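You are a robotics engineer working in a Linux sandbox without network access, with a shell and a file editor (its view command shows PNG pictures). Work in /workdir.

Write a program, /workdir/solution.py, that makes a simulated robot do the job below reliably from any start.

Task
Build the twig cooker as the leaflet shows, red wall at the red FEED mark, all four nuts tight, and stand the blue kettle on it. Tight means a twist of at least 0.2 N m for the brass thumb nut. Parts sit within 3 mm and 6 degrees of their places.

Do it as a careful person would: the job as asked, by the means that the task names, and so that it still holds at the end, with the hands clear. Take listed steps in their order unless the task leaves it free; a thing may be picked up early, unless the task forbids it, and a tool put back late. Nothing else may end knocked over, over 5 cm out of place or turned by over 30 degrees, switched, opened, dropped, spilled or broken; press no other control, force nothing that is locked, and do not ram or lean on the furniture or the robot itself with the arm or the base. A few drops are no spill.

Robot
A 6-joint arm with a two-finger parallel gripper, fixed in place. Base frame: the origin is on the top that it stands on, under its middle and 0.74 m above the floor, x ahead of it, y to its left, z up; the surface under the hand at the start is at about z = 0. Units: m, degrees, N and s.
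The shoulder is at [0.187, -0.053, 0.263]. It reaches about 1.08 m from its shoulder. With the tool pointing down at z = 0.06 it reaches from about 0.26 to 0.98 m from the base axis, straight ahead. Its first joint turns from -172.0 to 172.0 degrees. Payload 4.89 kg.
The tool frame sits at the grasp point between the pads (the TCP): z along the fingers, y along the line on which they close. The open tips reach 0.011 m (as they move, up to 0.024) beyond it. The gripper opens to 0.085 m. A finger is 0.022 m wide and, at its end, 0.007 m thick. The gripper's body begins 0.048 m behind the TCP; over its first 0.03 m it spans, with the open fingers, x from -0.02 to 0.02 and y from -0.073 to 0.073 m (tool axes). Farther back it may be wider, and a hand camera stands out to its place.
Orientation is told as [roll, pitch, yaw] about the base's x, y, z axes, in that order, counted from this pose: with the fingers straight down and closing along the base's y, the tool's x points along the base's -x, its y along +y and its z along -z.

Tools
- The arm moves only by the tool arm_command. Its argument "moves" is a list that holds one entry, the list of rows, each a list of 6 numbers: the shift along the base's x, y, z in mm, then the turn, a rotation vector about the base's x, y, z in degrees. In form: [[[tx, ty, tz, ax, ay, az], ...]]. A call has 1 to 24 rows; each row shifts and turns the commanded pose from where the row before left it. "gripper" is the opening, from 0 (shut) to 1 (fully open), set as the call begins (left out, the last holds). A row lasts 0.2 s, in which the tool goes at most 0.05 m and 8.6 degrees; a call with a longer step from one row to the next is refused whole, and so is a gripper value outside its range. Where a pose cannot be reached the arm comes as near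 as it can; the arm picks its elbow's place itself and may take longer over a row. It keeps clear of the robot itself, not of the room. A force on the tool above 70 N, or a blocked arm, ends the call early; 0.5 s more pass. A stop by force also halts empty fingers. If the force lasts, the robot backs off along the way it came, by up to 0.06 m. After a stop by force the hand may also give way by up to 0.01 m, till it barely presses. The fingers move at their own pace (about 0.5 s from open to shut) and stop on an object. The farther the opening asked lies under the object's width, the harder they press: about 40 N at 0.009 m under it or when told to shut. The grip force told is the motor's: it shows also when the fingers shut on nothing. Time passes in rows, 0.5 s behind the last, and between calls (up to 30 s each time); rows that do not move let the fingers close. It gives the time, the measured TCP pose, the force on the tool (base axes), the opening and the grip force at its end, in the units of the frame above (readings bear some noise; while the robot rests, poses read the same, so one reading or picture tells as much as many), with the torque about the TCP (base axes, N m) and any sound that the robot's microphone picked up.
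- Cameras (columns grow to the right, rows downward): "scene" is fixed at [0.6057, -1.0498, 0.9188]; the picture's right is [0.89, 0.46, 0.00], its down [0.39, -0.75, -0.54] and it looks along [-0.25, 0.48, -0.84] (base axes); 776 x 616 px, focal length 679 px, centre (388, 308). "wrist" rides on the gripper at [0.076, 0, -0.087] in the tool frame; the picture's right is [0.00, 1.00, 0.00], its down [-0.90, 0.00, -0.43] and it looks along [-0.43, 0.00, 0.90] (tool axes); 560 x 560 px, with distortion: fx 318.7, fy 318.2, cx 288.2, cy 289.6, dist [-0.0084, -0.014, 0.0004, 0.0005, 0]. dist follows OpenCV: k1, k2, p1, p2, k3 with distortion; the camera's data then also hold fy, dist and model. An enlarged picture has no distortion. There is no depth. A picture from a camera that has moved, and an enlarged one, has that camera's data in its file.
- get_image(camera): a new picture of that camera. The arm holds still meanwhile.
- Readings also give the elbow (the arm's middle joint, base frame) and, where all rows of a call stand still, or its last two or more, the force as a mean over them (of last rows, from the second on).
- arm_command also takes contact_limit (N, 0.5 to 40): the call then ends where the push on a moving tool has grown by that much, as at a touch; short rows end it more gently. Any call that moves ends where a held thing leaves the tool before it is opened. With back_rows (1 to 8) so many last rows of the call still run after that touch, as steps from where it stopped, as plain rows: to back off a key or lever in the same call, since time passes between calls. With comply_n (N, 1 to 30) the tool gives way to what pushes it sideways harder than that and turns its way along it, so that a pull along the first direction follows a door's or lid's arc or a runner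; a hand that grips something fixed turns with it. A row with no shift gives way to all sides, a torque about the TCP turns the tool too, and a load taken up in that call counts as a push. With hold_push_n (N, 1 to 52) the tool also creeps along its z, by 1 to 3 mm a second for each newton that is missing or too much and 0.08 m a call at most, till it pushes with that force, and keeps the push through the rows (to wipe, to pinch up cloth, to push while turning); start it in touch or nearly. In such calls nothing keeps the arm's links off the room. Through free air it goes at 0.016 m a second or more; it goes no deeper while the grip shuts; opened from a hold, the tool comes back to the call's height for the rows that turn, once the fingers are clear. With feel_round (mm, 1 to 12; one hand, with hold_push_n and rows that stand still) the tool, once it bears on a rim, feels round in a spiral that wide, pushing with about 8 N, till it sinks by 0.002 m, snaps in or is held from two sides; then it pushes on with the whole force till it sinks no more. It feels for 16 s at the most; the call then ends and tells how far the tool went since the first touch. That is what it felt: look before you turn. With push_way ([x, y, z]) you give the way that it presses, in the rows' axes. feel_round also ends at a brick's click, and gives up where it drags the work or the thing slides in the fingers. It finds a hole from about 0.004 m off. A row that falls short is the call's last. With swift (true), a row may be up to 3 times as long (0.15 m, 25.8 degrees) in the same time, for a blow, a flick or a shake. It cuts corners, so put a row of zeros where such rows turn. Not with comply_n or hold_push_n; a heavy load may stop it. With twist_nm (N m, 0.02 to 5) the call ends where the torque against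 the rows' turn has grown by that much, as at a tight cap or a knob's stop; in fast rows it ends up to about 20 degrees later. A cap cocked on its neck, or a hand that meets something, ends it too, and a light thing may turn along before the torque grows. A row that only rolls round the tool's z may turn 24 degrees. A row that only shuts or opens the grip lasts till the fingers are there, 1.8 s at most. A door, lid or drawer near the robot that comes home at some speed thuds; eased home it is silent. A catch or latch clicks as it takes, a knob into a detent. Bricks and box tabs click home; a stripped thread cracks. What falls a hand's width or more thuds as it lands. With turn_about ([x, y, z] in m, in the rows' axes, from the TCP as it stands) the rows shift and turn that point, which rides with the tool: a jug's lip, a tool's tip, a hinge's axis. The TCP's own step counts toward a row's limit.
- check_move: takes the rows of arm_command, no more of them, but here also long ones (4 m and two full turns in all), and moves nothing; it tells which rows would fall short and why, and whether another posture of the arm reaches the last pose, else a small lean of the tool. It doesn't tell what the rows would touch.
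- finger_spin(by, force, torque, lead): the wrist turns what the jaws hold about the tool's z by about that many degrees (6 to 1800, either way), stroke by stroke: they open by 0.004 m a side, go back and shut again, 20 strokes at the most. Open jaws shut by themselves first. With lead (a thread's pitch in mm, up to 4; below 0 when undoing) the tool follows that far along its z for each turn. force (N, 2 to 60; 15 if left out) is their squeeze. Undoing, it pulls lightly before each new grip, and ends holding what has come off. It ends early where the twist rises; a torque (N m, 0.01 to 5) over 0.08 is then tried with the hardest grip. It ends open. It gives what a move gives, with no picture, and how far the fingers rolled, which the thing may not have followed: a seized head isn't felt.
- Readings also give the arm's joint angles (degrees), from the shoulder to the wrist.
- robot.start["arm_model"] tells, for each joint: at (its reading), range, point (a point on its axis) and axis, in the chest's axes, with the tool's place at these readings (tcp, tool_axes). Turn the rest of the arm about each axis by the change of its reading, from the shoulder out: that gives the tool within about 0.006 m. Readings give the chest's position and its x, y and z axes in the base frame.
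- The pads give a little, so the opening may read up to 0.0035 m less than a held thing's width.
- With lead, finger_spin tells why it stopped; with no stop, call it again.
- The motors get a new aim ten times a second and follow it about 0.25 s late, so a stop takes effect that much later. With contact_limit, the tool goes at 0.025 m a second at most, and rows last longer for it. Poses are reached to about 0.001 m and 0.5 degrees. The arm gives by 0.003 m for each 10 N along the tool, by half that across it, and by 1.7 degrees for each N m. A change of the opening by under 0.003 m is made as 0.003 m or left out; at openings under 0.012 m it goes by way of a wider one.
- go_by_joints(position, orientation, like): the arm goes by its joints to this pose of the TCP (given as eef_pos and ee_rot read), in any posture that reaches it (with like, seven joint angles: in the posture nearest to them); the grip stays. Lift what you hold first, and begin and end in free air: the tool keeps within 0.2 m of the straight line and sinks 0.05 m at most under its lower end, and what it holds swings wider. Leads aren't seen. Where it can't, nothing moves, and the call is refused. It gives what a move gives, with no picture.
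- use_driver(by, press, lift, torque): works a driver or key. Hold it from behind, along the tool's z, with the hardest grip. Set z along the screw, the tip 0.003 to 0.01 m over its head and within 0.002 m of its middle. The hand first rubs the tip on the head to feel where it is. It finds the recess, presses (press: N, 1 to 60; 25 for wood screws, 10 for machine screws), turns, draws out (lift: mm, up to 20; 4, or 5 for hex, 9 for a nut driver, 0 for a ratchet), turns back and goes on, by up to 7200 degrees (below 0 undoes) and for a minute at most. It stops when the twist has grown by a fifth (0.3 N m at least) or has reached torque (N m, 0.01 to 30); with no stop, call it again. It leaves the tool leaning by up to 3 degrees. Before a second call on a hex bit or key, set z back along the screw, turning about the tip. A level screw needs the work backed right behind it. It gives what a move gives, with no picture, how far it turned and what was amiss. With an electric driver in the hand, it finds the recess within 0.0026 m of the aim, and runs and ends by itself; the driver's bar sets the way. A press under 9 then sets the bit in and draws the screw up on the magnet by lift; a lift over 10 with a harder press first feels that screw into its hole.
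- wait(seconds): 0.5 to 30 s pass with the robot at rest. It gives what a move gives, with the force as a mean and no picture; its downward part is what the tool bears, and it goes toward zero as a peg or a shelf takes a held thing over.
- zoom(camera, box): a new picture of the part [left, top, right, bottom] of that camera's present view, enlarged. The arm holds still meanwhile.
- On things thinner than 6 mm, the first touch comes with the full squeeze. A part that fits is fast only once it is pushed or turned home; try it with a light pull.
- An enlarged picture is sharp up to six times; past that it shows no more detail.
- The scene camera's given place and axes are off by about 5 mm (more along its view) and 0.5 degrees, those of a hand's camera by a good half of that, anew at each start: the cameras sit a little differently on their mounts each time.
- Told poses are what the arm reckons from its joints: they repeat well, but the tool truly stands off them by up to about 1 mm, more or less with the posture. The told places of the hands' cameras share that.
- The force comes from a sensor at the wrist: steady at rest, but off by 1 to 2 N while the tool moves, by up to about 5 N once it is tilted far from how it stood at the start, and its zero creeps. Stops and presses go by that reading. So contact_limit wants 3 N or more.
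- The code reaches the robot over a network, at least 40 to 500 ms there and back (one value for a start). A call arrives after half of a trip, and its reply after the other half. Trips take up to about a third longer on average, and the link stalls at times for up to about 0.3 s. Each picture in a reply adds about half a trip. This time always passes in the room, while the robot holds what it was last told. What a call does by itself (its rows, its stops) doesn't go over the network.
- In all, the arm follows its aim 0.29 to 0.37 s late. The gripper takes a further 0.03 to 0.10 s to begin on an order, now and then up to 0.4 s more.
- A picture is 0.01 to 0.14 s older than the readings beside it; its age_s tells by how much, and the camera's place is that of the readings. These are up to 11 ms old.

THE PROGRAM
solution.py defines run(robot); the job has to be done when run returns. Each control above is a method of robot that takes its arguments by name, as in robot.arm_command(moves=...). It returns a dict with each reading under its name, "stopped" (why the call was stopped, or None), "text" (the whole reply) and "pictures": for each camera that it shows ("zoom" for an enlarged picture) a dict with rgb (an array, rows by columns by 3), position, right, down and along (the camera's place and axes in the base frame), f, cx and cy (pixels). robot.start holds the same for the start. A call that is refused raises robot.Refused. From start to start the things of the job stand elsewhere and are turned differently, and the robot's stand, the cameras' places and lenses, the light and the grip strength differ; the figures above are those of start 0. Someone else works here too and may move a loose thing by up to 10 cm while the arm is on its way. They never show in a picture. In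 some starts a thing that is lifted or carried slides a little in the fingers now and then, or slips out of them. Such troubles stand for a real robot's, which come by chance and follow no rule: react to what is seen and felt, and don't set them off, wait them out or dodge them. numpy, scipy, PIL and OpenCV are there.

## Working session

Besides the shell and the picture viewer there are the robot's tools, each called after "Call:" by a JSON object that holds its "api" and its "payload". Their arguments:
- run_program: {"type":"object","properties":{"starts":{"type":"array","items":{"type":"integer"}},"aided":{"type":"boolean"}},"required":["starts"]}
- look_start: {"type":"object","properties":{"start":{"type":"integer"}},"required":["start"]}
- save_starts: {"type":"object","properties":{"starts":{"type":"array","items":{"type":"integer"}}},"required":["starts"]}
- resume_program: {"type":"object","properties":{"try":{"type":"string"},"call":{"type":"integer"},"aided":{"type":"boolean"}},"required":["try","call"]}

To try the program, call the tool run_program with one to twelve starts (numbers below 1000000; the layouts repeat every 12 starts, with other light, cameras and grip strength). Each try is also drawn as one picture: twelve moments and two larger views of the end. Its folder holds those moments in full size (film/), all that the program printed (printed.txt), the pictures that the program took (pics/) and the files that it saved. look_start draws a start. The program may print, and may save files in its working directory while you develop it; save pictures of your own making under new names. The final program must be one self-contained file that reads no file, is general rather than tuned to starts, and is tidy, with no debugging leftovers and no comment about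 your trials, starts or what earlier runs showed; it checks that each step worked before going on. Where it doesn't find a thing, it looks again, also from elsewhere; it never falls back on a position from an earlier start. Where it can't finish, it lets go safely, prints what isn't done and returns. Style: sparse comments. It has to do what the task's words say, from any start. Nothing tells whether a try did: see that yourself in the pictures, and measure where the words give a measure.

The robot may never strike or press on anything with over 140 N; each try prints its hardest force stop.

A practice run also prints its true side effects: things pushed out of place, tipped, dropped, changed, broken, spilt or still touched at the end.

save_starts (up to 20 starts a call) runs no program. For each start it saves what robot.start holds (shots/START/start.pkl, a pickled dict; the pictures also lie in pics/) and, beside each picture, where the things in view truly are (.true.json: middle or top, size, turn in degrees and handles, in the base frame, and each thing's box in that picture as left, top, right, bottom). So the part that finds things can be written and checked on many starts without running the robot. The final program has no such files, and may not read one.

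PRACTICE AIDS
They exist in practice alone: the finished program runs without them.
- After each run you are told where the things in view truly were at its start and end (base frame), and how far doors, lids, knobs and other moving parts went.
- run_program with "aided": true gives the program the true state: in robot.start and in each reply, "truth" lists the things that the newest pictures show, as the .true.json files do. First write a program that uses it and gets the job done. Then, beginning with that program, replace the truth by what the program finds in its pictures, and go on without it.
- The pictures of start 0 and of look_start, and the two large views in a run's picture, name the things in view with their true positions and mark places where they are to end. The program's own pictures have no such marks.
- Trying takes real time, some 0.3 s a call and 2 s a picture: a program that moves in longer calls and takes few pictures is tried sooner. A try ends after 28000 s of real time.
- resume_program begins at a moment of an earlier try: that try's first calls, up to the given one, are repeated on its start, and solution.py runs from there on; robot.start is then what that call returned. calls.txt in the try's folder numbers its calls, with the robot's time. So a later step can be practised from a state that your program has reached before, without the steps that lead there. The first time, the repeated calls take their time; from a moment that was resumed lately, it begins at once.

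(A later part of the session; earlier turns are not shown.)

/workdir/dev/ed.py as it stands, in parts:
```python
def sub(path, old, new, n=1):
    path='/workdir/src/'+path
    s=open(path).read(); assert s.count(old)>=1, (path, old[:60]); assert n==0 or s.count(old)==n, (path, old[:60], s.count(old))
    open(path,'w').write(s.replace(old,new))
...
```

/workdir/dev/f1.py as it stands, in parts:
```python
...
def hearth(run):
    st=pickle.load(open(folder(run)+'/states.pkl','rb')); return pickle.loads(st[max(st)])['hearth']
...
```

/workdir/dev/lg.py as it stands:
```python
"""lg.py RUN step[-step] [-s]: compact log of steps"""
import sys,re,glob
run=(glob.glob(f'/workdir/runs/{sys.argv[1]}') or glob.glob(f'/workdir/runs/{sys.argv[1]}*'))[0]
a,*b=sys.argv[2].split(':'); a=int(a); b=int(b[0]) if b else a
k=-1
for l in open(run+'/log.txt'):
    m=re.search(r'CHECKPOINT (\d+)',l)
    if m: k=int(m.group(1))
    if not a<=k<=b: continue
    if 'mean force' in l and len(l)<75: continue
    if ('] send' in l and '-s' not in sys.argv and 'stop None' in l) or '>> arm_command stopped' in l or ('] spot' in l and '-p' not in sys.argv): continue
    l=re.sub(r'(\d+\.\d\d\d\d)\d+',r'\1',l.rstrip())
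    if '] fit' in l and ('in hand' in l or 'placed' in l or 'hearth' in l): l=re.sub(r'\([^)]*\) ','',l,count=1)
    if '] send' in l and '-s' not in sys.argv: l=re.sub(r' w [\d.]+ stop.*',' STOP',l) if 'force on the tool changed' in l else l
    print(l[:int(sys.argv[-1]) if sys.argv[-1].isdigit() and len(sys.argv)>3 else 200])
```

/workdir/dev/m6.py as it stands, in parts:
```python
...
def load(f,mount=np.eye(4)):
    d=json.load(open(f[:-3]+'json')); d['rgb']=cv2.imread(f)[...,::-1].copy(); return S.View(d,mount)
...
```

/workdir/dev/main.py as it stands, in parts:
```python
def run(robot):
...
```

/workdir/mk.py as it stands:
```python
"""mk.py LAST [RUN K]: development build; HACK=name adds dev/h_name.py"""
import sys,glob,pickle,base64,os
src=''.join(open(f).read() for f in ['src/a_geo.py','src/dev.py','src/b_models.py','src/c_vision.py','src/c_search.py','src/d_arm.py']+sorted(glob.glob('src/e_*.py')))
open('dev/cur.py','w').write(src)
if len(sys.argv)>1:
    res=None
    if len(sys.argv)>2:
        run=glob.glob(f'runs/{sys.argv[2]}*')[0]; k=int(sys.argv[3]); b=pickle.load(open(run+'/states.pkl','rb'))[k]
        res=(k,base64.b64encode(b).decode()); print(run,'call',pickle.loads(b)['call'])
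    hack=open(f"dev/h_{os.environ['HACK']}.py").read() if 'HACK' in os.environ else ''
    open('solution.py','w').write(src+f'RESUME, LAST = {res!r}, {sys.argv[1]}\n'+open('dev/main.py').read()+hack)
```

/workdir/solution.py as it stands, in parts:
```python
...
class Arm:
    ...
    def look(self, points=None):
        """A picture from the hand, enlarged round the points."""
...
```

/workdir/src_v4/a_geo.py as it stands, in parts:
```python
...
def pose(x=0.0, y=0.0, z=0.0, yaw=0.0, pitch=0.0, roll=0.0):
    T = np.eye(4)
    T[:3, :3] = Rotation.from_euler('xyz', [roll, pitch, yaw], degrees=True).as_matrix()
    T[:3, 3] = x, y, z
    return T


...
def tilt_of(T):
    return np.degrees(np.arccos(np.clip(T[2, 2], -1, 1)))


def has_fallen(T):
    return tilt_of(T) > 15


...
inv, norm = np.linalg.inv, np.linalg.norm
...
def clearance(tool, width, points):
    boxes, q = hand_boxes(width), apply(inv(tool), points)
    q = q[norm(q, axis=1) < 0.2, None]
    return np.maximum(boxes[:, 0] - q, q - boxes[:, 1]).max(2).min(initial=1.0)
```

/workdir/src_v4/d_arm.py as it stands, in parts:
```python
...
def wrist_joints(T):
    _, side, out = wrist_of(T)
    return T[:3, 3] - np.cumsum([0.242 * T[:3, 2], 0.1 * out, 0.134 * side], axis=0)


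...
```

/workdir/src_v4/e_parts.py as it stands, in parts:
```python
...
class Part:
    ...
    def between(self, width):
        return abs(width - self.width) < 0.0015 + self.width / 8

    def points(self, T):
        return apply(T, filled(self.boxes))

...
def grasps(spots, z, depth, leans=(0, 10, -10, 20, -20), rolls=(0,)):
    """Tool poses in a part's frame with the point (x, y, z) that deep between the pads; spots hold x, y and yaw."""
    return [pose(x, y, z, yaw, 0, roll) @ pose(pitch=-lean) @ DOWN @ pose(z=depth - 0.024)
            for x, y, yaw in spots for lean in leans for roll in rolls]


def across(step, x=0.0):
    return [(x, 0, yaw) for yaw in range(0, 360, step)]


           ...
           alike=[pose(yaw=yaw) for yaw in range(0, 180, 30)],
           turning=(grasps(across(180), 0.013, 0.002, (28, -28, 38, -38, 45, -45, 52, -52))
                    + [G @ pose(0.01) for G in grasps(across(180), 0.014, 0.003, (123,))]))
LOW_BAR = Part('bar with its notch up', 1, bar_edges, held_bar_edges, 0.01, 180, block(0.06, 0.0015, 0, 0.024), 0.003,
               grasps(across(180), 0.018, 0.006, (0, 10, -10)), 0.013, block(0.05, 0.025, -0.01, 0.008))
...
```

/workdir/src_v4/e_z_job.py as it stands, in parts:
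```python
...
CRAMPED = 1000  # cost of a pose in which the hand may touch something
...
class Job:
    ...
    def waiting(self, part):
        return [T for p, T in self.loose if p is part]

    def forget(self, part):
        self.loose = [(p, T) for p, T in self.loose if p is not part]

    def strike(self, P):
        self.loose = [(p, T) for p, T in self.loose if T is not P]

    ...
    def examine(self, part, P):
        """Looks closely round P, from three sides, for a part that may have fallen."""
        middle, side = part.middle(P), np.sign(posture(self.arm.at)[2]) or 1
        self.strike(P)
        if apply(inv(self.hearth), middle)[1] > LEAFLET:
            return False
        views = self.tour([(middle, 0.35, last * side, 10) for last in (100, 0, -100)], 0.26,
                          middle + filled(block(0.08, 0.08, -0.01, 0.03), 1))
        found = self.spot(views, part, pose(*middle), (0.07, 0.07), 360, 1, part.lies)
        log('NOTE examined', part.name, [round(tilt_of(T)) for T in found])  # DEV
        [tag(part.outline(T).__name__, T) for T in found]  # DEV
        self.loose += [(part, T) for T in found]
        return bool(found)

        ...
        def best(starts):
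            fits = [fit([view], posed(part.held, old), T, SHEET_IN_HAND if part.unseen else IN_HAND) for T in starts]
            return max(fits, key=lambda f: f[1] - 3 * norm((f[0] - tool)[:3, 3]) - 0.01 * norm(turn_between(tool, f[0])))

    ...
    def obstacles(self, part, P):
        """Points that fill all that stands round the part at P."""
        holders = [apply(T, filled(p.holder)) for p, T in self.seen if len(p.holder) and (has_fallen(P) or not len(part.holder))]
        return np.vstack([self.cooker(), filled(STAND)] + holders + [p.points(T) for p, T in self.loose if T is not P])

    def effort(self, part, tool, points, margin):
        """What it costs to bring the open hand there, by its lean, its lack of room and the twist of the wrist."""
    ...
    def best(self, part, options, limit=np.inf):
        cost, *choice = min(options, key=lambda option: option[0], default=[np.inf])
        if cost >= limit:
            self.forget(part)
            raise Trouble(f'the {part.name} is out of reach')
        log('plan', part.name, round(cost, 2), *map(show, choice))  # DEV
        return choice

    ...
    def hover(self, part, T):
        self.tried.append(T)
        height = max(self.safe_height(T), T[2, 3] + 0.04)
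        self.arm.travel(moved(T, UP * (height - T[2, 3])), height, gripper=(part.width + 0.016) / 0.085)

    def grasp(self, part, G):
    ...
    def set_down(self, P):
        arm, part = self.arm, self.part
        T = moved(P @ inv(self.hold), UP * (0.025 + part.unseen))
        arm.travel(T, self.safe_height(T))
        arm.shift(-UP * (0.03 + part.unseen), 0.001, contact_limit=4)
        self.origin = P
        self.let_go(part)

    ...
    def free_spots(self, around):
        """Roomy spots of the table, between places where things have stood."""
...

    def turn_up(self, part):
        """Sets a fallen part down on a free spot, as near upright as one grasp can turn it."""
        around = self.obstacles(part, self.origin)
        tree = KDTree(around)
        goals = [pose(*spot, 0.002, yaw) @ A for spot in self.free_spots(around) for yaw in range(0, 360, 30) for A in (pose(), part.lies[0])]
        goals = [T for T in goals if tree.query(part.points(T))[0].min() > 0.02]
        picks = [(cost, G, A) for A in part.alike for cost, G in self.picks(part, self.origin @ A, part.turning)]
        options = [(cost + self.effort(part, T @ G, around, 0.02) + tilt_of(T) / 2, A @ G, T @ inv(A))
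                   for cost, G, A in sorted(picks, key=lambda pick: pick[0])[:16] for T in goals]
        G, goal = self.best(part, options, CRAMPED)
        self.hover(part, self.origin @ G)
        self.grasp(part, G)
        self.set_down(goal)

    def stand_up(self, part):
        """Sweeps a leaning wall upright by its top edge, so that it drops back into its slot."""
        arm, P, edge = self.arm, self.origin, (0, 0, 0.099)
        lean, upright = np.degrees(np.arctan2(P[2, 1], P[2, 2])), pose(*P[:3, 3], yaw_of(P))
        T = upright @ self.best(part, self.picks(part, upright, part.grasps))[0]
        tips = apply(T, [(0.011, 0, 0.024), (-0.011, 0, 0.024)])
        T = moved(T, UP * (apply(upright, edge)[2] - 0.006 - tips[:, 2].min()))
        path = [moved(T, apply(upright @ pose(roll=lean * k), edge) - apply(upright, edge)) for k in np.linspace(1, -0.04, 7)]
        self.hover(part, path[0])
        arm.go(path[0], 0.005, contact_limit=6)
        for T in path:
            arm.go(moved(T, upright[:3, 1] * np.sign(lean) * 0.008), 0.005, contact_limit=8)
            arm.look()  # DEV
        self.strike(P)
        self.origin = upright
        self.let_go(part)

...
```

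```bash
cd /workdir && for s in 140 141 146; do echo == $s; python dev/lg.py 023_start$s 11:14 170 | grep -E "plan|NOTE|TROUBLE|truth|CHECK" | uniq -f2 | head -42 | cut -c1-210; done
```

```text
== 140
[322 570s] CHECKPOINT 11
[322 570s] plan nut 2.93 (0.00 0.00 29.00 | 180.00 0.00 60.00) (-65.00 65.00 114.50 | 0.00 0.00 -60.00)
[336 596s] NOTE DROPPED
[336 596s] TROUBLE dropped
[339 598s] truth [('pot bar', [0.429, -0.736, 0.022], 99.0, 180), ('brass thumb nut', [0.499, -0.631, 0.009], 87.0, 0)]
[351 616s] NOTE examined nut [93]
[351 616s] plan nut 2.95 (0.00 0.00 29.00 | 180.00 0.00 30.00) (-65.00 65.00 114.50 | 0.00 0.00 -30.00)
[399 725s] CHECKPOINT 12
[399 725s] plan nut 2.84 (0.00 0.00 29.00 | 180.00 0.00 45.00) (65.00 65.00 114.50 | 0.00 0.00 -30.00)
[413 750s] NOTE DROPPED
[413 750s] TROUBLE dropped
[416 752s] truth [('pot bar', [0.429, -0.736, 0.022], 99.0, 180), ('brass thumb nut', [0.499, -0.631, 0.009], 87.0, 0)]
[428 770s] NOTE examined nut [179]
[428 770s] plan nut 9.66 (0.00 0.00 29.00 | 180.00 0.00 105.00) (65.00 65.00 114.50 | 0.00 0.00 -90.00)
[482 888s] CHECKPOINT 13
[482 888s] plan nut 18.93 (15.56 -0.00 28.56 | 180.00 45.00 -0.00) (431.41 -350.27 2.00 | 0.00 0.00 90.00)
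[497 926s] TROUBLE the nut had fallen over
[499 927s] truth [('pot bar', [0.429, -0.736, 0.022], 99.0, 180), ('brass thumb nut', [0.236, -0.439, 0.124], -9.0, 0)]
[509 942s] NOTE examined nut [0]
[509 942s] plan nut 2.96 (0.00 0.00 29.00 | 180.00 0.00 -60.00) (65.00 -65.00 114.50 | 0.00 0.00 60.00)
[523 974s] NOTE DROPPED
[523 974s] TROUBLE dropped
[526 977s] truth [('pot bar', [0.429, -0.736, 0.022], 99.0, 180), ('brass thumb nut', [0.236, -0.439, 0.124], -9.0, 0)]
[538 994s] NOTE examined nut [179]
[538 994s] plan nut 63.92 (12.17 -0.00 -5.82 | 0.00 57.00 180.00) (431.41 -339.27 14.00 | 90.00 -90.00 0.00)
[554 1039s] TROUBLE the nut had fallen over
[556 1040s] truth [('pot bar', [0.429, -0.736, 0.022], 99.0, 180), ('brass thumb nut', [0.236, -0.439, 0.124], -9.0, 0)]
[563 1053s] NOTE examined nut [91]
[563 1053s] plan nut 18.79 (17.34 -0.00 26.54 | 180.00 52.00 -0.00) (431.41 -350.27 2.00 | 0.00 0.00 60.00)
[579 1099s] TROUBLE the nut had fallen over
[581 1100s] truth [('pot bar', [0.429, -0.736, 0.022], 99.0, 180), ('brass thumb nut', [0.236, -0.439, 0.124], -9.0, 0)]
[591 1115s] NOTE examined nut [0]
[591 1115s] plan nut 3.0 (0.00 0.00 29.00 | 180.00 0.00 -60.00) (65.00 -65.00 114.50 | 0.00 0.00 60.00)
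[642 1229s] CHECKPOINT 14
[642 1229s] plan nut 79.17 (12.17 -0.00 -5.82 | 0.00 57.00 180.00) (431.41 -339.27 14.00 | 90.00 -90.00 0.00)
[658 1268s] TROUBLE the nut had fallen over
[660 1270s] truth [('pot bar', [0.429, -0.736, 0.022], 99.0, 180), ('brass thumb nut', [0.236, -0.439, 0.124], -9.0, 0)]
[667 1282s] NOTE examined nut [92]
[667 1282s] plan nut 18.91 (17.34 -0.00 26.54 | 180.00 52.00 -0.00) (431.41 -350.27 2.00 | 0.00 0.00 60.00)
[683 1328s] TROUBLE the nut had fallen over
[685 1329s] truth [('pot bar', [0.429, -0.736, 0.022], 99.0, 180), ('brass thumb nut', [0.236, -0.439, 0.124], -9.0, 0)]
[695 1344s] NOTE examined nut [0]
== 141
[328 590s] CHECKPOINT 11
[328 590s] plan nut 2.85 (0.00 0.00 29.00 | 180.00 0.00 15.00) (-65.00 65.00 114.50 | 0.00 0.00 -30.00)
[342 615s] NOTE DROPPED
[342 615s] TROUBLE dropped
[345 617s] truth [('pot bar', [0.395, -0.741, 0.022], 83.0, 180), ('brass thumb nut', [0.469, -0.635, 0.009], 87.0, 0)]
[357 635s] NOTE examined nut [47]
[357 635s] plan nut 2.84 (0.00 0.00 29.00 | 180.00 0.00 15.00) (-65.00 65.00 114.50 | 0.00 0.00 -30.00)
[408 745s] CHECKPOINT 12
[408 745s] plan nut 2.94 (0.00 0.00 29.00 | 180.00 0.00 30.00) (65.00 65.00 114.50 | 0.00 0.00 -30.00)
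[422 770s] NOTE DROPPED
[422 770s] TROUBLE dropped
[425 772s] truth [('pot bar', [0.395, -0.741, 0.022], 83.0, 180), ('brass thumb nut', [0.469, -0.635, 0.009], 87.0, 0)]
[437 789s] NOTE examined nut []
[437 789s] plan nut 2.93 (0.00 0.00 29.00 | 180.00 0.00 -0.00) (65.00 65.00 114.50 | 0.00 0.00 0.00)
[443 809s] TROUBLE the arm did not get to [ 0.47  -0.637  0.029]: stopped in row 8: the force on the tool changed by as much as was asked; the commanded pose now lies on 
[445 813s] truth [('pot bar', [0.395, -0.741, 0.022], 83.0, 180), ('brass thumb nut', [0.469, -0.635, 0.009], 87.0, 0)]
[457 831s] NOTE examined nut [0]
[457 831s] plan nut 2.9 (0.00 0.00 29.00 | 180.00 0.00 -60.00) (65.00 65.00 114.50 | 0.00 0.00 60.00)
[506 938s] CHECKPOINT 13
[506 938s] plan nut 26.69 (13.47 -7.78 28.56 | 180.00 45.00 -30.00) (449.14 -341.55 2.00 | 0.00 0.00 120.00)
[521 979s] TROUBLE the nut had fallen over
[523 980s] truth [('pot bar', [0.395, -0.741, 0.022], 83.0, 180), ('brass thumb nut', [0.199, -0.486, 0.124], 50.0, 0)]
[533 995s] NOTE examined nut [0]
[533 995s] plan nut 2.82 (0.00 0.00 29.00 | 180.00 0.00 -60.00) (65.00 -65.00 114.50 | 0.00 0.00 60.00)
[547 1027s] NOTE DROPPED
[547 1027s] TROUBLE dropped
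[550 1029s] truth [('pot bar', [0.395, -0.741, 0.022], 83.0, 180), ('brass thumb nut', [0.199, -0.486, 0.124], 50.0, 0)]
[562 1046s] NOTE examined nut [179]
[562 1046s] plan nut 63.5 (6.08 10.54 -5.82 | 0.00 57.00 -120.00) (449.14 -330.55 14.00 | 90.00 -30.00 0.00)
[577 1090s] TROUBLE the nut had fallen over
[579 1091s] truth [('pot bar', [0.395, -0.741, 0.022], 83.0, 180), ('brass thumb nut', [0.199, -0.486, 0.124], 50.0, 0)]
[586 1104s] NOTE examined nut [90]
[586 1104s] plan nut 17.86 (15.56 -0.00 28.56 | 180.00 45.00 -0.00) (449.14 -341.55 2.00 | 0.00 0.00 90.00)
[602 1148s] TROUBLE the nut had fallen over
[604 1149s] truth [('pot bar', [0.395, -0.741, 0.022], 83.0, 180), ('brass thumb nut', [0.199, -0.486, 0.124], 50.0, 0)]
[614 1165s] NOTE examined nut [0]
[614 1165s] plan nut 2.87 (0.00 0.00 29.00 | 180.00 0.00 -90.00) (65.00 -65.00 114.50 | 0.00 0.00 90.00)
[670 1286s] CHECKPOINT 14
[685 1333s] NOTE examined nut [91]
[685 1333s] TROUBLE the nut is out of reach
[687 1340s] truth [('pot bar', [0.395, -0.741, 0.022], 83.0, 180), ('brass thumb nut', [0.199, -0.485, 0.124], 50.0, 0)]
[693 1350s] NOTE examined nut [91]
== 146
[320 638s] CHECKPOINT 11
[320 638s] plan nut 3.01 (0.00 0.00 29.00 | 180.00 0.00 135.00) (-65.00 65.00 114.50 | 0.00 0.00 0.00)
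[325 651s] TROUBLE the nut is not where it was
[327 655s] truth [('pot bar', [0.243, -0.451, 0.022], 3.0, 180), ('brass thumb nut', [0.387, -0.369, 0.009], 7.0, 0)]
[339 675s] NOTE examined nut [0]
[339 675s] plan nut 2.85 (0.00 0.00 29.00 | 180.00 0.00 -90.00) (-65.00 65.00 114.50 | 0.00 0.00 -150.00)
[353 708s] NOTE DROPPED
[353 708s] TROUBLE dropped
[356 710s] truth [('pot bar', [0.243, -0.451, 0.022], 3.0, 180), ('brass thumb nut', [0.387, -0.369, 0.009], 7.0, 0)]
[368 730s] NOTE examined nut []
[377 751s] plan nut 4.84 (-4.60 0.00 30.44 | 180.00 14.00 180.00) (-65.00 65.00 114.50 | 0.00 0.00 -60.00)
[429 897s] CHECKPOINT 12
[429 897s] plan nut 3.19 (0.00 0.00 29.00 | 180.00 0.00 150.00) (65.00 65.00 114.50 | 0.00 0.00 -60.00)
[443 925s] NOTE DROPPED
[443 925s] TROUBLE dropped
[446 928s] truth [('pot bar', [0.243, -0.451, 0.022], 3.0, 180), ('brass thumb nut', [0.43, -0.244, 0.124], -68.0, 0)]
[458 946s] NOTE examined nut [179]
[458 946s] plan nut 3.02 (0.00 0.00 29.00 | 180.00 0.00 120.00) (65.00 65.00 114.50 | 0.00 0.00 -30.00)
[509 1070s] CHECKPOINT 13
[509 1070s] plan nut 64.03 (10.54 6.08 -5.82 | 0.00 57.00 -150.00) (825.14 -454.48 14.00 | 90.00 -60.00 120.00)
[524 1109s] TROUBLE the nut had fallen over
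[526 1110s] truth [('pot bar', [0.243, -0.451, 0.022], 3.0, 180), ('brass thumb nut', [0.43, -0.244, 0.124], -68.0, 0)]
[533 1122s] NOTE examined nut [88]
[533 1122s] TROUBLE the nut is out of reach
[535 1129s] truth [('pot bar', [0.243, -0.451, 0.022], 3.0, 180), ('brass thumb nut', [0.43, -0.244, 0.124], -68.0, 0)]
[541 1139s] NOTE examined nut [90]
[541 1139s] TROUBLE the nut is out of reach
[543 1146s] truth [('pot bar', [0.243, -0.451, 0.022], 3.0, 180), ('brass thumb nut', [0.43, -0.244, 0.124], -68.0, 0)]
[549 1155s] NOTE examined nut [90]
[549 1155s] TROUBLE the nut is out of reach
[551 1162s] truth [('pot bar', [0.243, -0.451, 0.022], 3.0, 180), ('brass thumb nut', [0.43, -0.244, 0.124], -68.0, 0)]
[557 1171s] NOTE examined nut [90]
[557 1171s] TROUBLE the nut is out of reach
[559 1178s] truth [('pot bar', [0.243, -0.451, 0.022], 3.0, 180), ('brass thumb nut', [0.43, -0.244, 0.124], -68.0, 0)]
[565 1188s] NOTE examined nut [90]
[565 1188s] TROUBLE the nut is out of reach
[567 1195s] truth [('pot bar', [0.243, -0.451, 0.022], 3.0, 180), ('brass thumb nut', [0.43, -0.244, 0.124], -68.0, 0)]
[573 1204s] NOTE examined nut [90]
[573 1204s] TROUBLE the nut is out of reach
[575 1211s] truth [('pot bar', [0.243, -0.451, 0.022], 3.0, 180), ('brass thumb nut', [0.43, -0.244, 0.124], -68.0, 0)]
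[581 1221s] NOTE examined nut [89]
[581 1221s] TROUBLE the nut is out of reach
```

```bash
cd /workdir && cat dev/ed.py && python - <<'E'
import sys; sys.path.insert(0,'dev')
from ed import *
sub('e_parts.py',"""           turning=(grasps(across(180), 0.013, 0.002, (28, -28, 38, -38, 45, -45, 52, -52))
                    + [G""","""           turning=(grasps(across(180), 0.013, 0.002, (28, -28, 38, -38, 45, -45, 52, -52))
                    + grasps(across(180), 0.013, 0.004, (75, -75, 90, -90))
                    + [G""")
between('e_z_job.py','    def turn_up(self, part):','    def stand_up(self, part):','''    def turn_up(self, part):
        """Sets a fallen part down on a free spot: upright, or else lying so that the next grasp can stand it up."""
        around = self.obstacles(part, self.origin)
        tree, righting = KDTree(around), [A @ G for A in part.alike for G in part.turning if G[2, 2] < -0.5]
        goals = [pose(*spot, 0.002, yaw) @ A for spot in self.free_spots(around) for yaw in range(0, 360, 30)
                 for A in (pose(), part.lies[0])]
        goals = [(45 + min(self.effort(part, T @ G, around, 0.012) for G in righting) if has_fallen(T) else 0, T)
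                 for T in goals if tree.query(part.points(T))[0].min() > 0.02]
        picks = [(cost, G, A) for A in part.alike for cost, G in self.picks(part, self.origin @ A, part.turning)]
        options = [(cost + self.effort(part, T @ G, around, 0.02) + ahead, A @ G, T @ inv(A))
                   for cost, G, A in sorted(picks, key=lambda pick: pick[0])[:24] for ahead, T in goals]
        G, goal = self.best(part, options, CRAMPED)
        self.hover(part, self.origin @ G)
        self.grasp(part, G)
        self.set_down(goal)

''')
E
grep -n "def turn_up" -A22 src/e_z_job.py; python mk.py; for s in 140 141 146; do grep "fit fallen_nut" runs/023_start$s/log.txt | tail -1 | cut -c1-200; done
```

```text
def sub(path, old, new, n=1):
    path='/workdir/src/'+path
    s=open(path).read(); assert s.count(old)>=1, (path, old[:60]); assert n==0 or s.count(old)==n, (path, old[:60], s.count(old))
    open(path,'w').write(s.replace(old,new))
def between(path, a, b, new):
    path='/workdir/src/'+path
    s=open(path).read(); i=s.index(a); j=s.index(b,i+1)
    open(path,'w').write(s[:i]+new+s[j:])
333:    def turn_up(self, part):
334-        """Sets a fallen part down on a free spot: upright, or else lying so that the next grasp can stand it up."""
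335-        around = self.obstacles(part, self.origin)
336-        tree, righting = KDTree(around), [A @ G for A in part.alike for G in part.turning if G[2, 2] < -0.5]
337-        goals = [pose(*spot, 0.002, yaw) @ A for spot in self.free_spots(around) for yaw in range(0, 360, 30)
338-                 for A in (pose(), part.lies[0])]
339-        goals = [(45 + min(self.effort(part, T @ G, around, 0.012) for G in righting) if has_fallen(T) else 0, T)
340-                 for T in goals if tree.query(part.points(T))[0].min() > 0.02]
341-        picks = [(cost, G, A) for A in part.alike for cost, G in self.picks(part, self.origin @ A, part.turning)]
342-        options = [(cost + self.effort(part, T @ G, around, 0.02) + ahead, A @ G, T @ inv(A))
343-                   for cost, G, A in sorted(picks, key=lambda pick: pick[0])[:24] for ahead, T in goals]
344-        G, goal = self.best(part, options, CRAMPED)
345-        self.hover(part, self.origin @ G)
346-        self.grasp(part, G)
347-        self.set_down(goal)
348-
349-    def stand_up(self, part):
350-        """Sweeps a leaning wall upright by its top edge, so that it drops back into its slot."""
351-        arm, P, edge = self.arm, self.origin, (0, 0, 0.099)
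352-        lean, upright = np.degrees(np.arctan2(P[2, 1], P[2, 2])), pose(*P[:3, 3], yaw_of(P))
353-        T = upright @ self.best(part, self.picks(part, upright, part.grasps))[0]
354-        tips = apply(T, [(0.011, 0, 0.024), (-0.011, 0, 0.024)])
355-        T = moved(T, UP * (apply(upright, edge)[2] - 0.006 - tips[:, 2].min()))
[833 1674s] fit fallen_nut_edges (348.46 -367.38 12.34 | 0.07 -89.50 33.70) None shot 247  TRUE [-105.   -66.6  111.6] tilt 0
[773 1524s] fit fallen_nut_edges (494.42 -640.73 13.79 | 179.94 -89.10 -74.54) None shot 249  TRUE [-297.8  164.4  110.4] tilt 0
[613 1288s] fit fallen_nut_edges (822.04 -449.56 11.69 | 0.24 -89.43 -149.33) None shot 201  TRUE [-399.8  200.9  112.2] tilt 0
```

```bash
cd /workdir && cat > dev/t12.py <<'E'
"""offline: can fallen nuts and posts be turned up?"""
import sys,glob,pickle,time,numpy as np
sys.path.insert(0,'/workdir/dev'); from ov import lib
from multiprocessing import Pool
S=lib()
def one(run):
    st=pickle.load(open(run+'/states.pkl','rb')); by={p.name:p for p in S.PARTS}
    rng=np.random.default_rng(1); out=[]
    s1=pickle.loads(st[1])
    for part,k in ((S.NUT,12),(S.POST,1)):
        if k not in st: continue
        s=pickle.loads(st[k])
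        for n in range(8):
            job=S.Job.__new__(S.Job); job.hearth=s['hearth']; job.tried=[]; job.part=None
            job.seen=[(by[n],T) for n,T in s1['loose']]
            job.loose,job.built=([(by[n],T) for n,T in s[q]] for q in ('loose','built'))
            c=job.waiting(part); c=c[rng.integers(len(c))]; job.strike(c)
            pts=job.obstacles(part,S.pose(roll=90))
            while True:
                t=rng.uniform(0,1)**2
                xy=c[:2,3]*(1-t)+job.hearth[:2,3]*t+rng.normal(0,0.04,2)
                A=part.lies[rng.choice([0,0,1,2]) if part is S.NUT else 0]
                P=S.pose(*xy,0,rng.uniform(0,360))@A
                if S.KDTree(pts).query(part.points(P))[0].min()>0.008: break
            res=[]; t0=time.process_time()
            job.hover=lambda *a:None; job.grasp=lambda *a:None
            def sd(goal): job.origin=goal
            job.set_down=sd; job.origin=P
            try:
                for i in range(5):
                    job.turn_up(part); res.append(round(S.tilt_of(job.origin)))
                    if not S.has_fallen(job.origin): break
                    if part is S.NUT: job.origin=job.origin@S.pose(yaw=-S.np.degrees(np.arctan2(job.origin[2,1],job.origin[2,0]))*0)
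            except S.Trouble as e: res.append('X')
            out.append(f"{part.name[0]}{round(S.tilt_of(P))}>"+'>'.join(map(str,res))+(f"({xy[0]:.2f},{xy[1]:.2f})" if 'X' in res else ''))
    return run[-8:]+f' {time.process_time()-t0:.1f}s '+' '.join(out)
with Pool(6) as p:
    for l in p.imap(one,sorted(glob.glob('/workdir/runs/020_*'))): print(l)
E
nproc; time python dev/t12.py
```

```text
2
start100 1.0s n90>0 n90>90>0 n90>0 n180>90>0 n53>0 n180>X(0.48,-0.63) n180>90>0 n90>90>0 p90>X(0.29,-0.98) p90>X(0.36,-0.88) p90>X(0.22,-0.84) p90>X(0.24,-0.81) p90>90>180>180>180>180 p90>180>180>180>180>180 p90>X(0.28,-0.98) p90>X(0.25,-0.83)
start101 0.9s n90>0 n90>90>0 n90>X(0.67,0.09) n53>0 n90>0 n180>90>0 n53>0 n180>90>0 p90>X(0.45,0.07) p90>X(0.42,-0.16) p90>0 p90>X(0.28,-0.10) p90>0 p90>180>180>180>180>180 p90>X(0.29,-0.25) p90>X(0.42,-0.16)
start102 0.9s n90>0 n90>90>0 n90>0 n180>90>0 n53>X(0.45,-0.56) n180>90>0 n180>90>0 n90>90>0 p90>X(0.47,-0.92) p90>X(0.33,-0.63) p90>X(0.24,-0.89) p90>X(0.36,-0.83) p90>X(0.32,-0.66) p90>X(0.34,-0.64) p90>X(0.45,-0.85) p90>X(0.47,-0.85)
start103 1.1s n90>0 n90>X(0.48,-0.62) n90>X(0.47,-0.54) n180>X(0.38,-0.42) n180>90>0 n180>90>0 n180>90>0 n90>0 p90>X(0.50,-0.88) p90>X(0.50,-0.92) p90>X(0.32,-0.86) p90>X(0.26,-0.90) p90>X(0.35,-0.83) p90>90>180>180>180>180 p90>90>0 p90>90>0
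start104 1.1s n90>0 n90>90>0 n90>0 n180>X(0.45,-0.63) n180>90>0 n180>90>0 n90>90>0 n180>90>0 p90>X(0.28,-0.68) p90>X(0.46,-0.97) p90>X(0.31,-0.85) p90>X(0.47,-0.91) p90>X(0.33,-0.66) p90>X(0.34,-1.03) p90>X(0.40,-0.84) p90>X(0.33,-1.00)
start105 1.1s n90>0 n90>90>0 n90>90>0 n53>0 n90>0 n180>90>0 n180>90>0 n90>90>0 p90>180>180>180>180>180 p90>X(0.22,-0.82) p90>90>180>180>180>180 p90>90>180>180>180>180 p90>90>0 p90>0 p90>X(0.27,-0.96) p90>X(0.37,-0.86)
start106 2.5s n90>0 n90>X(0.45,-0.62) n90>90>0 n180>X(0.53,-0.57) n53>0 n90>90>0 n90>X(0.42,-0.61) n90>X(0.42,-0.58) p90>X(0.39,-0.94) p90>180>180>180>180>180 p90>X(0.34,-0.98) p90>180>180>180>180>180 p90>0 p90>X(0.23,-0.66) p90>X(0.39,-0.89) p90>X(0.24,-0.68)
start107 4.4s p90>180>180>180>180>180 p90>X(0.23,-0.86) p90>X(0.37,-0.97) p90>X(0.25,-0.98) p90>90>0 p90>X(0.40,-0.86) p90>90>180>180>180>180 p90>90>180>180>180>180
start108 7.0s n90>0 n90>90>0 n90>90>0 n180>90>0 n53>0 n180>X(0.50,-0.57) n90>90>0 n90>0 p90>X(0.32,-0.83) p90>X(0.43,-0.99) p90>X(0.30,-0.83) p90>90>0 p90>0 p90>0 p90>90>0 p90>180>180>180>180>180
start109 3.7s n90>0 n90>90>0 n90>0 n180>90>0 n53>90>0 n180>90>0 n90>90>0 n180>90>0 p90>X(0.45,-0.93) p90>X(0.41,-0.86) p90>X(0.43,-0.97) p90>X(0.33,-0.84) p90>X(0.35,-1.01) p90>X(0.28,-0.85) p90>90>180>180>180>180 p90>180>180>180>180>180
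start110 1.1s n53>X(0.51,-0.43) n180>90>0 n90>X(0.54,-0.44) n53>0 n90>X(0.51,-0.52) n90>0 n90>0 n90>90>0 p90>90>180>180>180>180 p90>90>0 p90>180>180>180>180>180 p90>X(0.32,-0.34) p90>180>180>180>180>180 p90>X(0.35,-0.33) p90>90>0 p90>0
start111 4.5s n90>0 n90>X(0.64,-0.01) n90>X(0.64,0.01) n180>90>0 n180>90>0 n180>90>0 n180>90>0 n90>0 p90>X(0.26,-0.05) p90>90>0 p90>X(0.27,-0.09) p90>180>180>180>180>180 p90>X(0.48,-0.01) p90>90>0 p90>0 p90>180>180>180>180>180
real	4m47.002s
user	9m9.812s
sys	0m13.157s
```

```bash
cd /workdir && cat > dev/t13.py <<'E'
"""offline: is there any grasp on a fallen nut or post, and what bars it?"""
import sys,glob,pickle,time,numpy as np,collections
sys.path.insert(0,'/workdir/dev'); from ov import lib
S=lib(); tally=collections.Counter()
for run in sorted(glob.glob('/workdir/runs/020_*')):
    st=pickle.load(open(run+'/states.pkl','rb')); by={p.name:p for p in S.PARTS}
    rng=np.random.default_rng(1); out=[]
    s1=pickle.loads(st[1])
    for part,k in ((S.NUT,11),(S.POST,1)):
        if k not in st: continue
        s=pickle.loads(st[k])
        for n in range(14):
            job=S.Job.__new__(S.Job); job.hearth=s['hearth']; job.tried=[]; job.part=None
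            job.seen=[(by[n],T) for n,T in s1['loose']]
            job.loose,job.built=([(by[n],T) for n,T in s[q]] for q in ('loose','built'))
            c=job.waiting(part); c=c[rng.integers(len(c))]; job.forget(part)
            pts=job.obstacles(part,S.pose(roll=90)); tree=S.KDTree(pts)
            while True:
                t=rng.uniform(0,1)**2
                xy=c[:2,3]*(1-t)+job.hearth[:2,3]*t+rng.normal(0,0.04,2)
                A=part.lies[rng.choice([0,0,1,2]) if part is S.NUT else 0]
                P=S.pose(*xy,0,rng.uniform(0,360))@A
                if tree.query(part.points(P))[0].min()>0.008: break
            job.origin=P
            cs=[(c,P@A@G) for A in part.alike for c,G in job.picks(part,P@A,part.turning)]
            c,T=min(cs,key=lambda x:x[0],default=(np.inf,None))
            tally[part.name,'ok' if c<1000 else 'cramped' if c<np.inf else 'reach']+=1
            if c>=1000:
                if T is None: print(run[-3:],part.name,'reach',xy.round(2))
                else: print(run[-3:],part.name,round(S.tilt_of(P)),xy.round(2),'gap',round(tree.query(part.points(P))[0].min(),3),'hand',round(S.clearance(T,part.width+0.016,pts),4),'wrist',round(S.norm(pts-S.wrist_joints(T)[:,None],axis=2).min()-0.07,3),'tilt',round(180-S.tilt_of(T)))
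print(tally)
E
time python dev/t13.py | tail -90
```

```text
100 post 90 [ 0.36 -0.87] gap 0.011 hand -0.0059 wrist 0.058 tilt 15
101 nut 90 [0.63 0.03] gap 0.033 hand -0.0003 wrist 0.075 tilt 0
101 nut 90 [0.62 0.06] gap 0.009 hand -0.0083 wrist 0.074 tilt 0
101 nut 90 [0.57 0.  ] gap 0.011 hand -0.0061 wrist 0.089 tilt 0
101 post 90 [ 0.34 -0.07] gap 0.008 hand -0.0068 wrist 0.103 tilt 45
101 post 90 [0.48 0.05] gap 0.011 hand -0.0031 wrist 0.112 tilt 32
101 post 90 [ 0.24 -0.04] gap 0.043 hand -0.0205 wrist 0.056 tilt 32
101 post 90 [0.43 0.08] gap 0.012 hand -0.0056 wrist 0.069 tilt 15
101 post 90 [0.46 0.06] gap 0.019 hand -0.0039 wrist 0.089 tilt 0
102 nut 53 [ 0.45 -0.56] gap 0.012 hand -0.0068 wrist 0.032 tilt 25
102 nut 90 [ 0.45 -0.61] gap 0.013 hand -0.0025 wrist 0.09 tilt 38
102 nut 53 [ 0.44 -0.5 ] gap 0.008 hand -0.0074 wrist 0.049 tilt 22
102 post 90 [ 0.38 -0.84] gap 0.011 hand -0.0046 wrist 0.093 tilt 0
102 post reach [ 0.49 -0.82]
102 post 90 [ 0.24 -0.89] gap 0.013 hand -0.0027 wrist 0.072 tilt 15
102 post reach [ 0.44 -0.96]
102 post 90 [ 0.32 -0.66] gap 0.009 hand -0.0097 wrist 0.063 tilt 15
102 post 90 [ 0.32 -0.66] gap 0.019 hand -0.007 wrist 0.081 tilt 0
102 post 90 [ 0.32 -0.64] gap 0.023 hand -0.0025 wrist 0.029 tilt 45
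102 post 90 [ 0.38 -0.84] gap 0.009 hand -0.0112 wrist 0.072 tilt 15
102 post 90 [ 0.28 -0.66] gap 0.017 hand -0.001 wrist 0.076 tilt 0
102 post 90 [ 0.36 -0.83] gap 0.015 hand -0.0119 wrist 0.093 tilt 0
102 post 90 [ 0.41 -0.83] gap 0.012 hand -0.0179 wrist 0.07 tilt 15
102 post 90 [ 0.26 -0.65] gap 0.017 hand -0.0077 wrist 0.084 tilt 15
103 nut 90 [ 0.48 -0.62] gap 0.018 hand -0.0048 wrist 0.073 tilt 0
103 nut 180 [ 0.38 -0.42] gap 0.012 hand -0.0034 wrist 0.074 tilt 57
103 nut 90 [ 0.46 -0.6 ] gap 0.013 hand -0.0081 wrist 0.073 tilt 0
103 nut 90 [ 0.37 -0.64] gap 0.012 hand -0.0097 wrist 0.073 tilt 0
103 nut 90 [ 0.37 -0.42] gap 0.009 hand -0.0041 wrist 0.067 tilt 38
103 post 90 [ 0.3  -0.81] gap 0.011 hand -0.0108 wrist 0.083 tilt 15
103 post 90 [ 0.26 -0.9 ] gap 0.048 hand -0.0106 wrist 0.059 tilt 15
103 post 90 [ 0.45 -0.81] gap 0.009 hand -0.0044 wrist 0.094 tilt 0
103 post 90 [ 0.36 -0.82] gap 0.013 hand -0.0033 wrist 0.095 tilt 15
103 post reach [ 0.33 -0.87]
104 nut 90 [ 0.42 -0.53] gap 0.01 hand -0.0094 wrist 0.073 tilt 0
104 nut 90 [ 0.39 -0.64] gap 0.008 hand -0.0098 wrist 0.048 tilt 15
104 post 90 [ 0.31 -0.67] gap 0.016 hand -0.0058 wrist 0.04 tilt 38
104 post 90 [ 0.26 -0.88] gap 0.013 hand -0.0142 wrist 0.074 tilt 15
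104 post 90 [ 0.36 -0.83] gap 0.015 hand -0.0054 wrist 0.094 tilt 0
104 post reach [ 0.46 -0.97]
104 post 90 [ 0.22 -0.87] gap 0.014 hand -0.004 wrist 0.093 tilt 0
104 post 90 [ 0.45 -0.85] gap 0.01 hand -0.0032 wrist 0.038 tilt 38
104 post 90 [ 0.48 -0.85] gap 0.02 hand -0.0098 wrist 0.054 tilt 32
104 post 90 [ 0.25 -0.91] gap 0.026 hand -0.0032 wrist 0.061 tilt 15
104 post reach [ 0.41 -1.02]
104 post 90 [ 0.38 -0.83] gap 0.014 hand -0.0073 wrist 0.093 tilt 0
104 post 90 [ 0.26 -0.88] gap 0.02 hand -0.0103 wrist 0.066 tilt 15
104 post 90 [ 0.24 -0.69] gap 0.009 hand -0.0041 wrist 0.076 tilt 0
105 post reach [ 0.27 -0.96]
105 post 90 [ 0.18 -0.86] gap 0.016 hand -0.0008 wrist 0.069 tilt 15
106 nut 90 [ 0.45 -0.62] gap 0.022 hand -0.001 wrist 0.073 tilt 0
106 nut 53 [ 0.41 -0.57] gap 0.008 hand -0.0097 wrist 0.092 tilt 25
106 nut 90 [ 0.42 -0.59] gap 0.019 hand -0.0009 wrist 0.106 tilt 38
106 nut 53 [ 0.43 -0.54] gap 0.02 hand -0.0018 wrist 0.048 tilt 22
106 post 90 [ 0.21 -0.92] gap 0.009 hand -0.0037 wrist 0.059 tilt 15
106 post reach [ 0.38 -0.99]
106 post 90 [ 0.23 -0.66] gap 0.018 hand -0.005 wrist 0.079 tilt 0
106 post 90 [ 0.24 -0.68] gap 0.008 hand -0.01 wrist 0.072 tilt 15
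106 post reach [ 0.41 -0.96]
106 post reach [ 0.38 -0.97]
106 post 90 [ 0.36 -0.88] gap 0.011 hand -0.0046 wrist 0.059 tilt 15
107 post 90 [ 0.23 -0.86] gap 0.02 hand -0.002 wrist 0.073 tilt 15
107 post reach [ 0.37 -0.97]
107 post 90 [ 0.4  -0.86] gap 0.01 hand -0.0108 wrist 0.059 tilt 15
107 post reach [ 0.4  -0.98]
107 post 90 [ 0.26 -0.95] gap 0.015 hand -0.005 wrist 0.064 tilt 15
107 post 90 [ 0.44 -0.91] gap 0.021 hand -0.0071 wrist 0.005 tilt 32
107 post 90 [ 0.35 -0.84] gap 0.008 hand -0.0043 wrist 0.085 tilt 15
108 post 90 [ 0.42 -0.94] gap 0.016 hand -0.0034 wrist 0.014 tilt 32
108 post 90 [ 0.39 -0.85] gap 0.021 hand -0.0078 wrist 0.068 tilt 15
108 post 90 [ 0.33 -0.83] gap 0.012 hand -0.0007 wrist 0.094 tilt 0
108 post 90 [ 0.36 -0.82] gap 0.018 hand -0.0107 wrist 0.093 tilt 0
108 post 90 [ 0.34 -0.82] gap 0.027 hand -0.0033 wrist 0.09 tilt 15
108 post 90 [ 0.36 -0.81] gap 0.009 hand -0.01 wrist 0.071 tilt 15
108 post 90 [ 0.34 -0.8 ] gap 0.011 hand -0.0133 wrist 0.081 tilt 15
109 post reach [ 0.35 -1.01]
109 post 90 [ 0.28 -0.85] gap 0.008 hand -0.0087 wrist 0.089 tilt 15
109 post 90 [ 0.26 -0.66] gap 0.031 hand -0.0042 wrist 0.077 tilt 0
109 post 90 [ 0.44 -0.92] gap 0.009 hand -0.0201 wrist 0.007 tilt 32
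109 post reach [ 0.46 -0.95]
109 post 90 [ 0.45 -0.86] gap 0.021 hand -0.0091 wrist 0.07 tilt 15
109 post 90 [ 0.42 -0.93] gap 0.02 hand -0.0013 wrist 0.006 tilt 32
109 post 90 [ 0.22 -0.96] gap 0.025 hand -0.0014 wrist 0.009 tilt 32
110 nut 53 [ 0.51 -0.43] gap 0.009 hand -0.0092 wrist 0.07 tilt 22
110 nut 90 [ 0.5  -0.46] gap 0.036 hand -0.0017 wrist 0.075 tilt 0
110 post 90 [ 0.32 -0.34] gap 0.013 hand -0.0084 wrist 0.105 tilt 38
110 post 90 [ 0.35 -0.33] gap 0.025 hand -0.0044 wrist 0.094 tilt 0
111 post 90 [ 0.26 -0.05] gap 0.011 hand -0.0241 wrist 0.056 tilt 32
111 post 90 [ 0.3  -0.08] gap 0.009 hand -0.0113 wrist 0.1 tilt 45
Counter({('nut', 'ok'): 134, ('post', 'ok'): 93, ('post', 'cramped'): 60, ('nut', 'cramped'): 20, ('post', 'reach'): 15})
real	0m16.484s
user	0m16.171s
sys	0m0.488s
```

```bash
cd /workdir && python - <<'E'
import sys; sys.path.insert(0,'dev')
from ed import *
sub('e_z_job.py',"G, goal = self.best(part, options, CRAMPED)","G, goal = self.best(part, options, CRAMPED + 150)")
sub('e_z_job.py',"            arm.look()  # DEV\n        self.strike(P)","        self.strike(P)")
E
python mk.py 18 && python -c "import ast;ast.parse(open('/workdir/solution.py').read())" && tail -5 solution.py
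```

```text
def AFTER(job):
    pass
```

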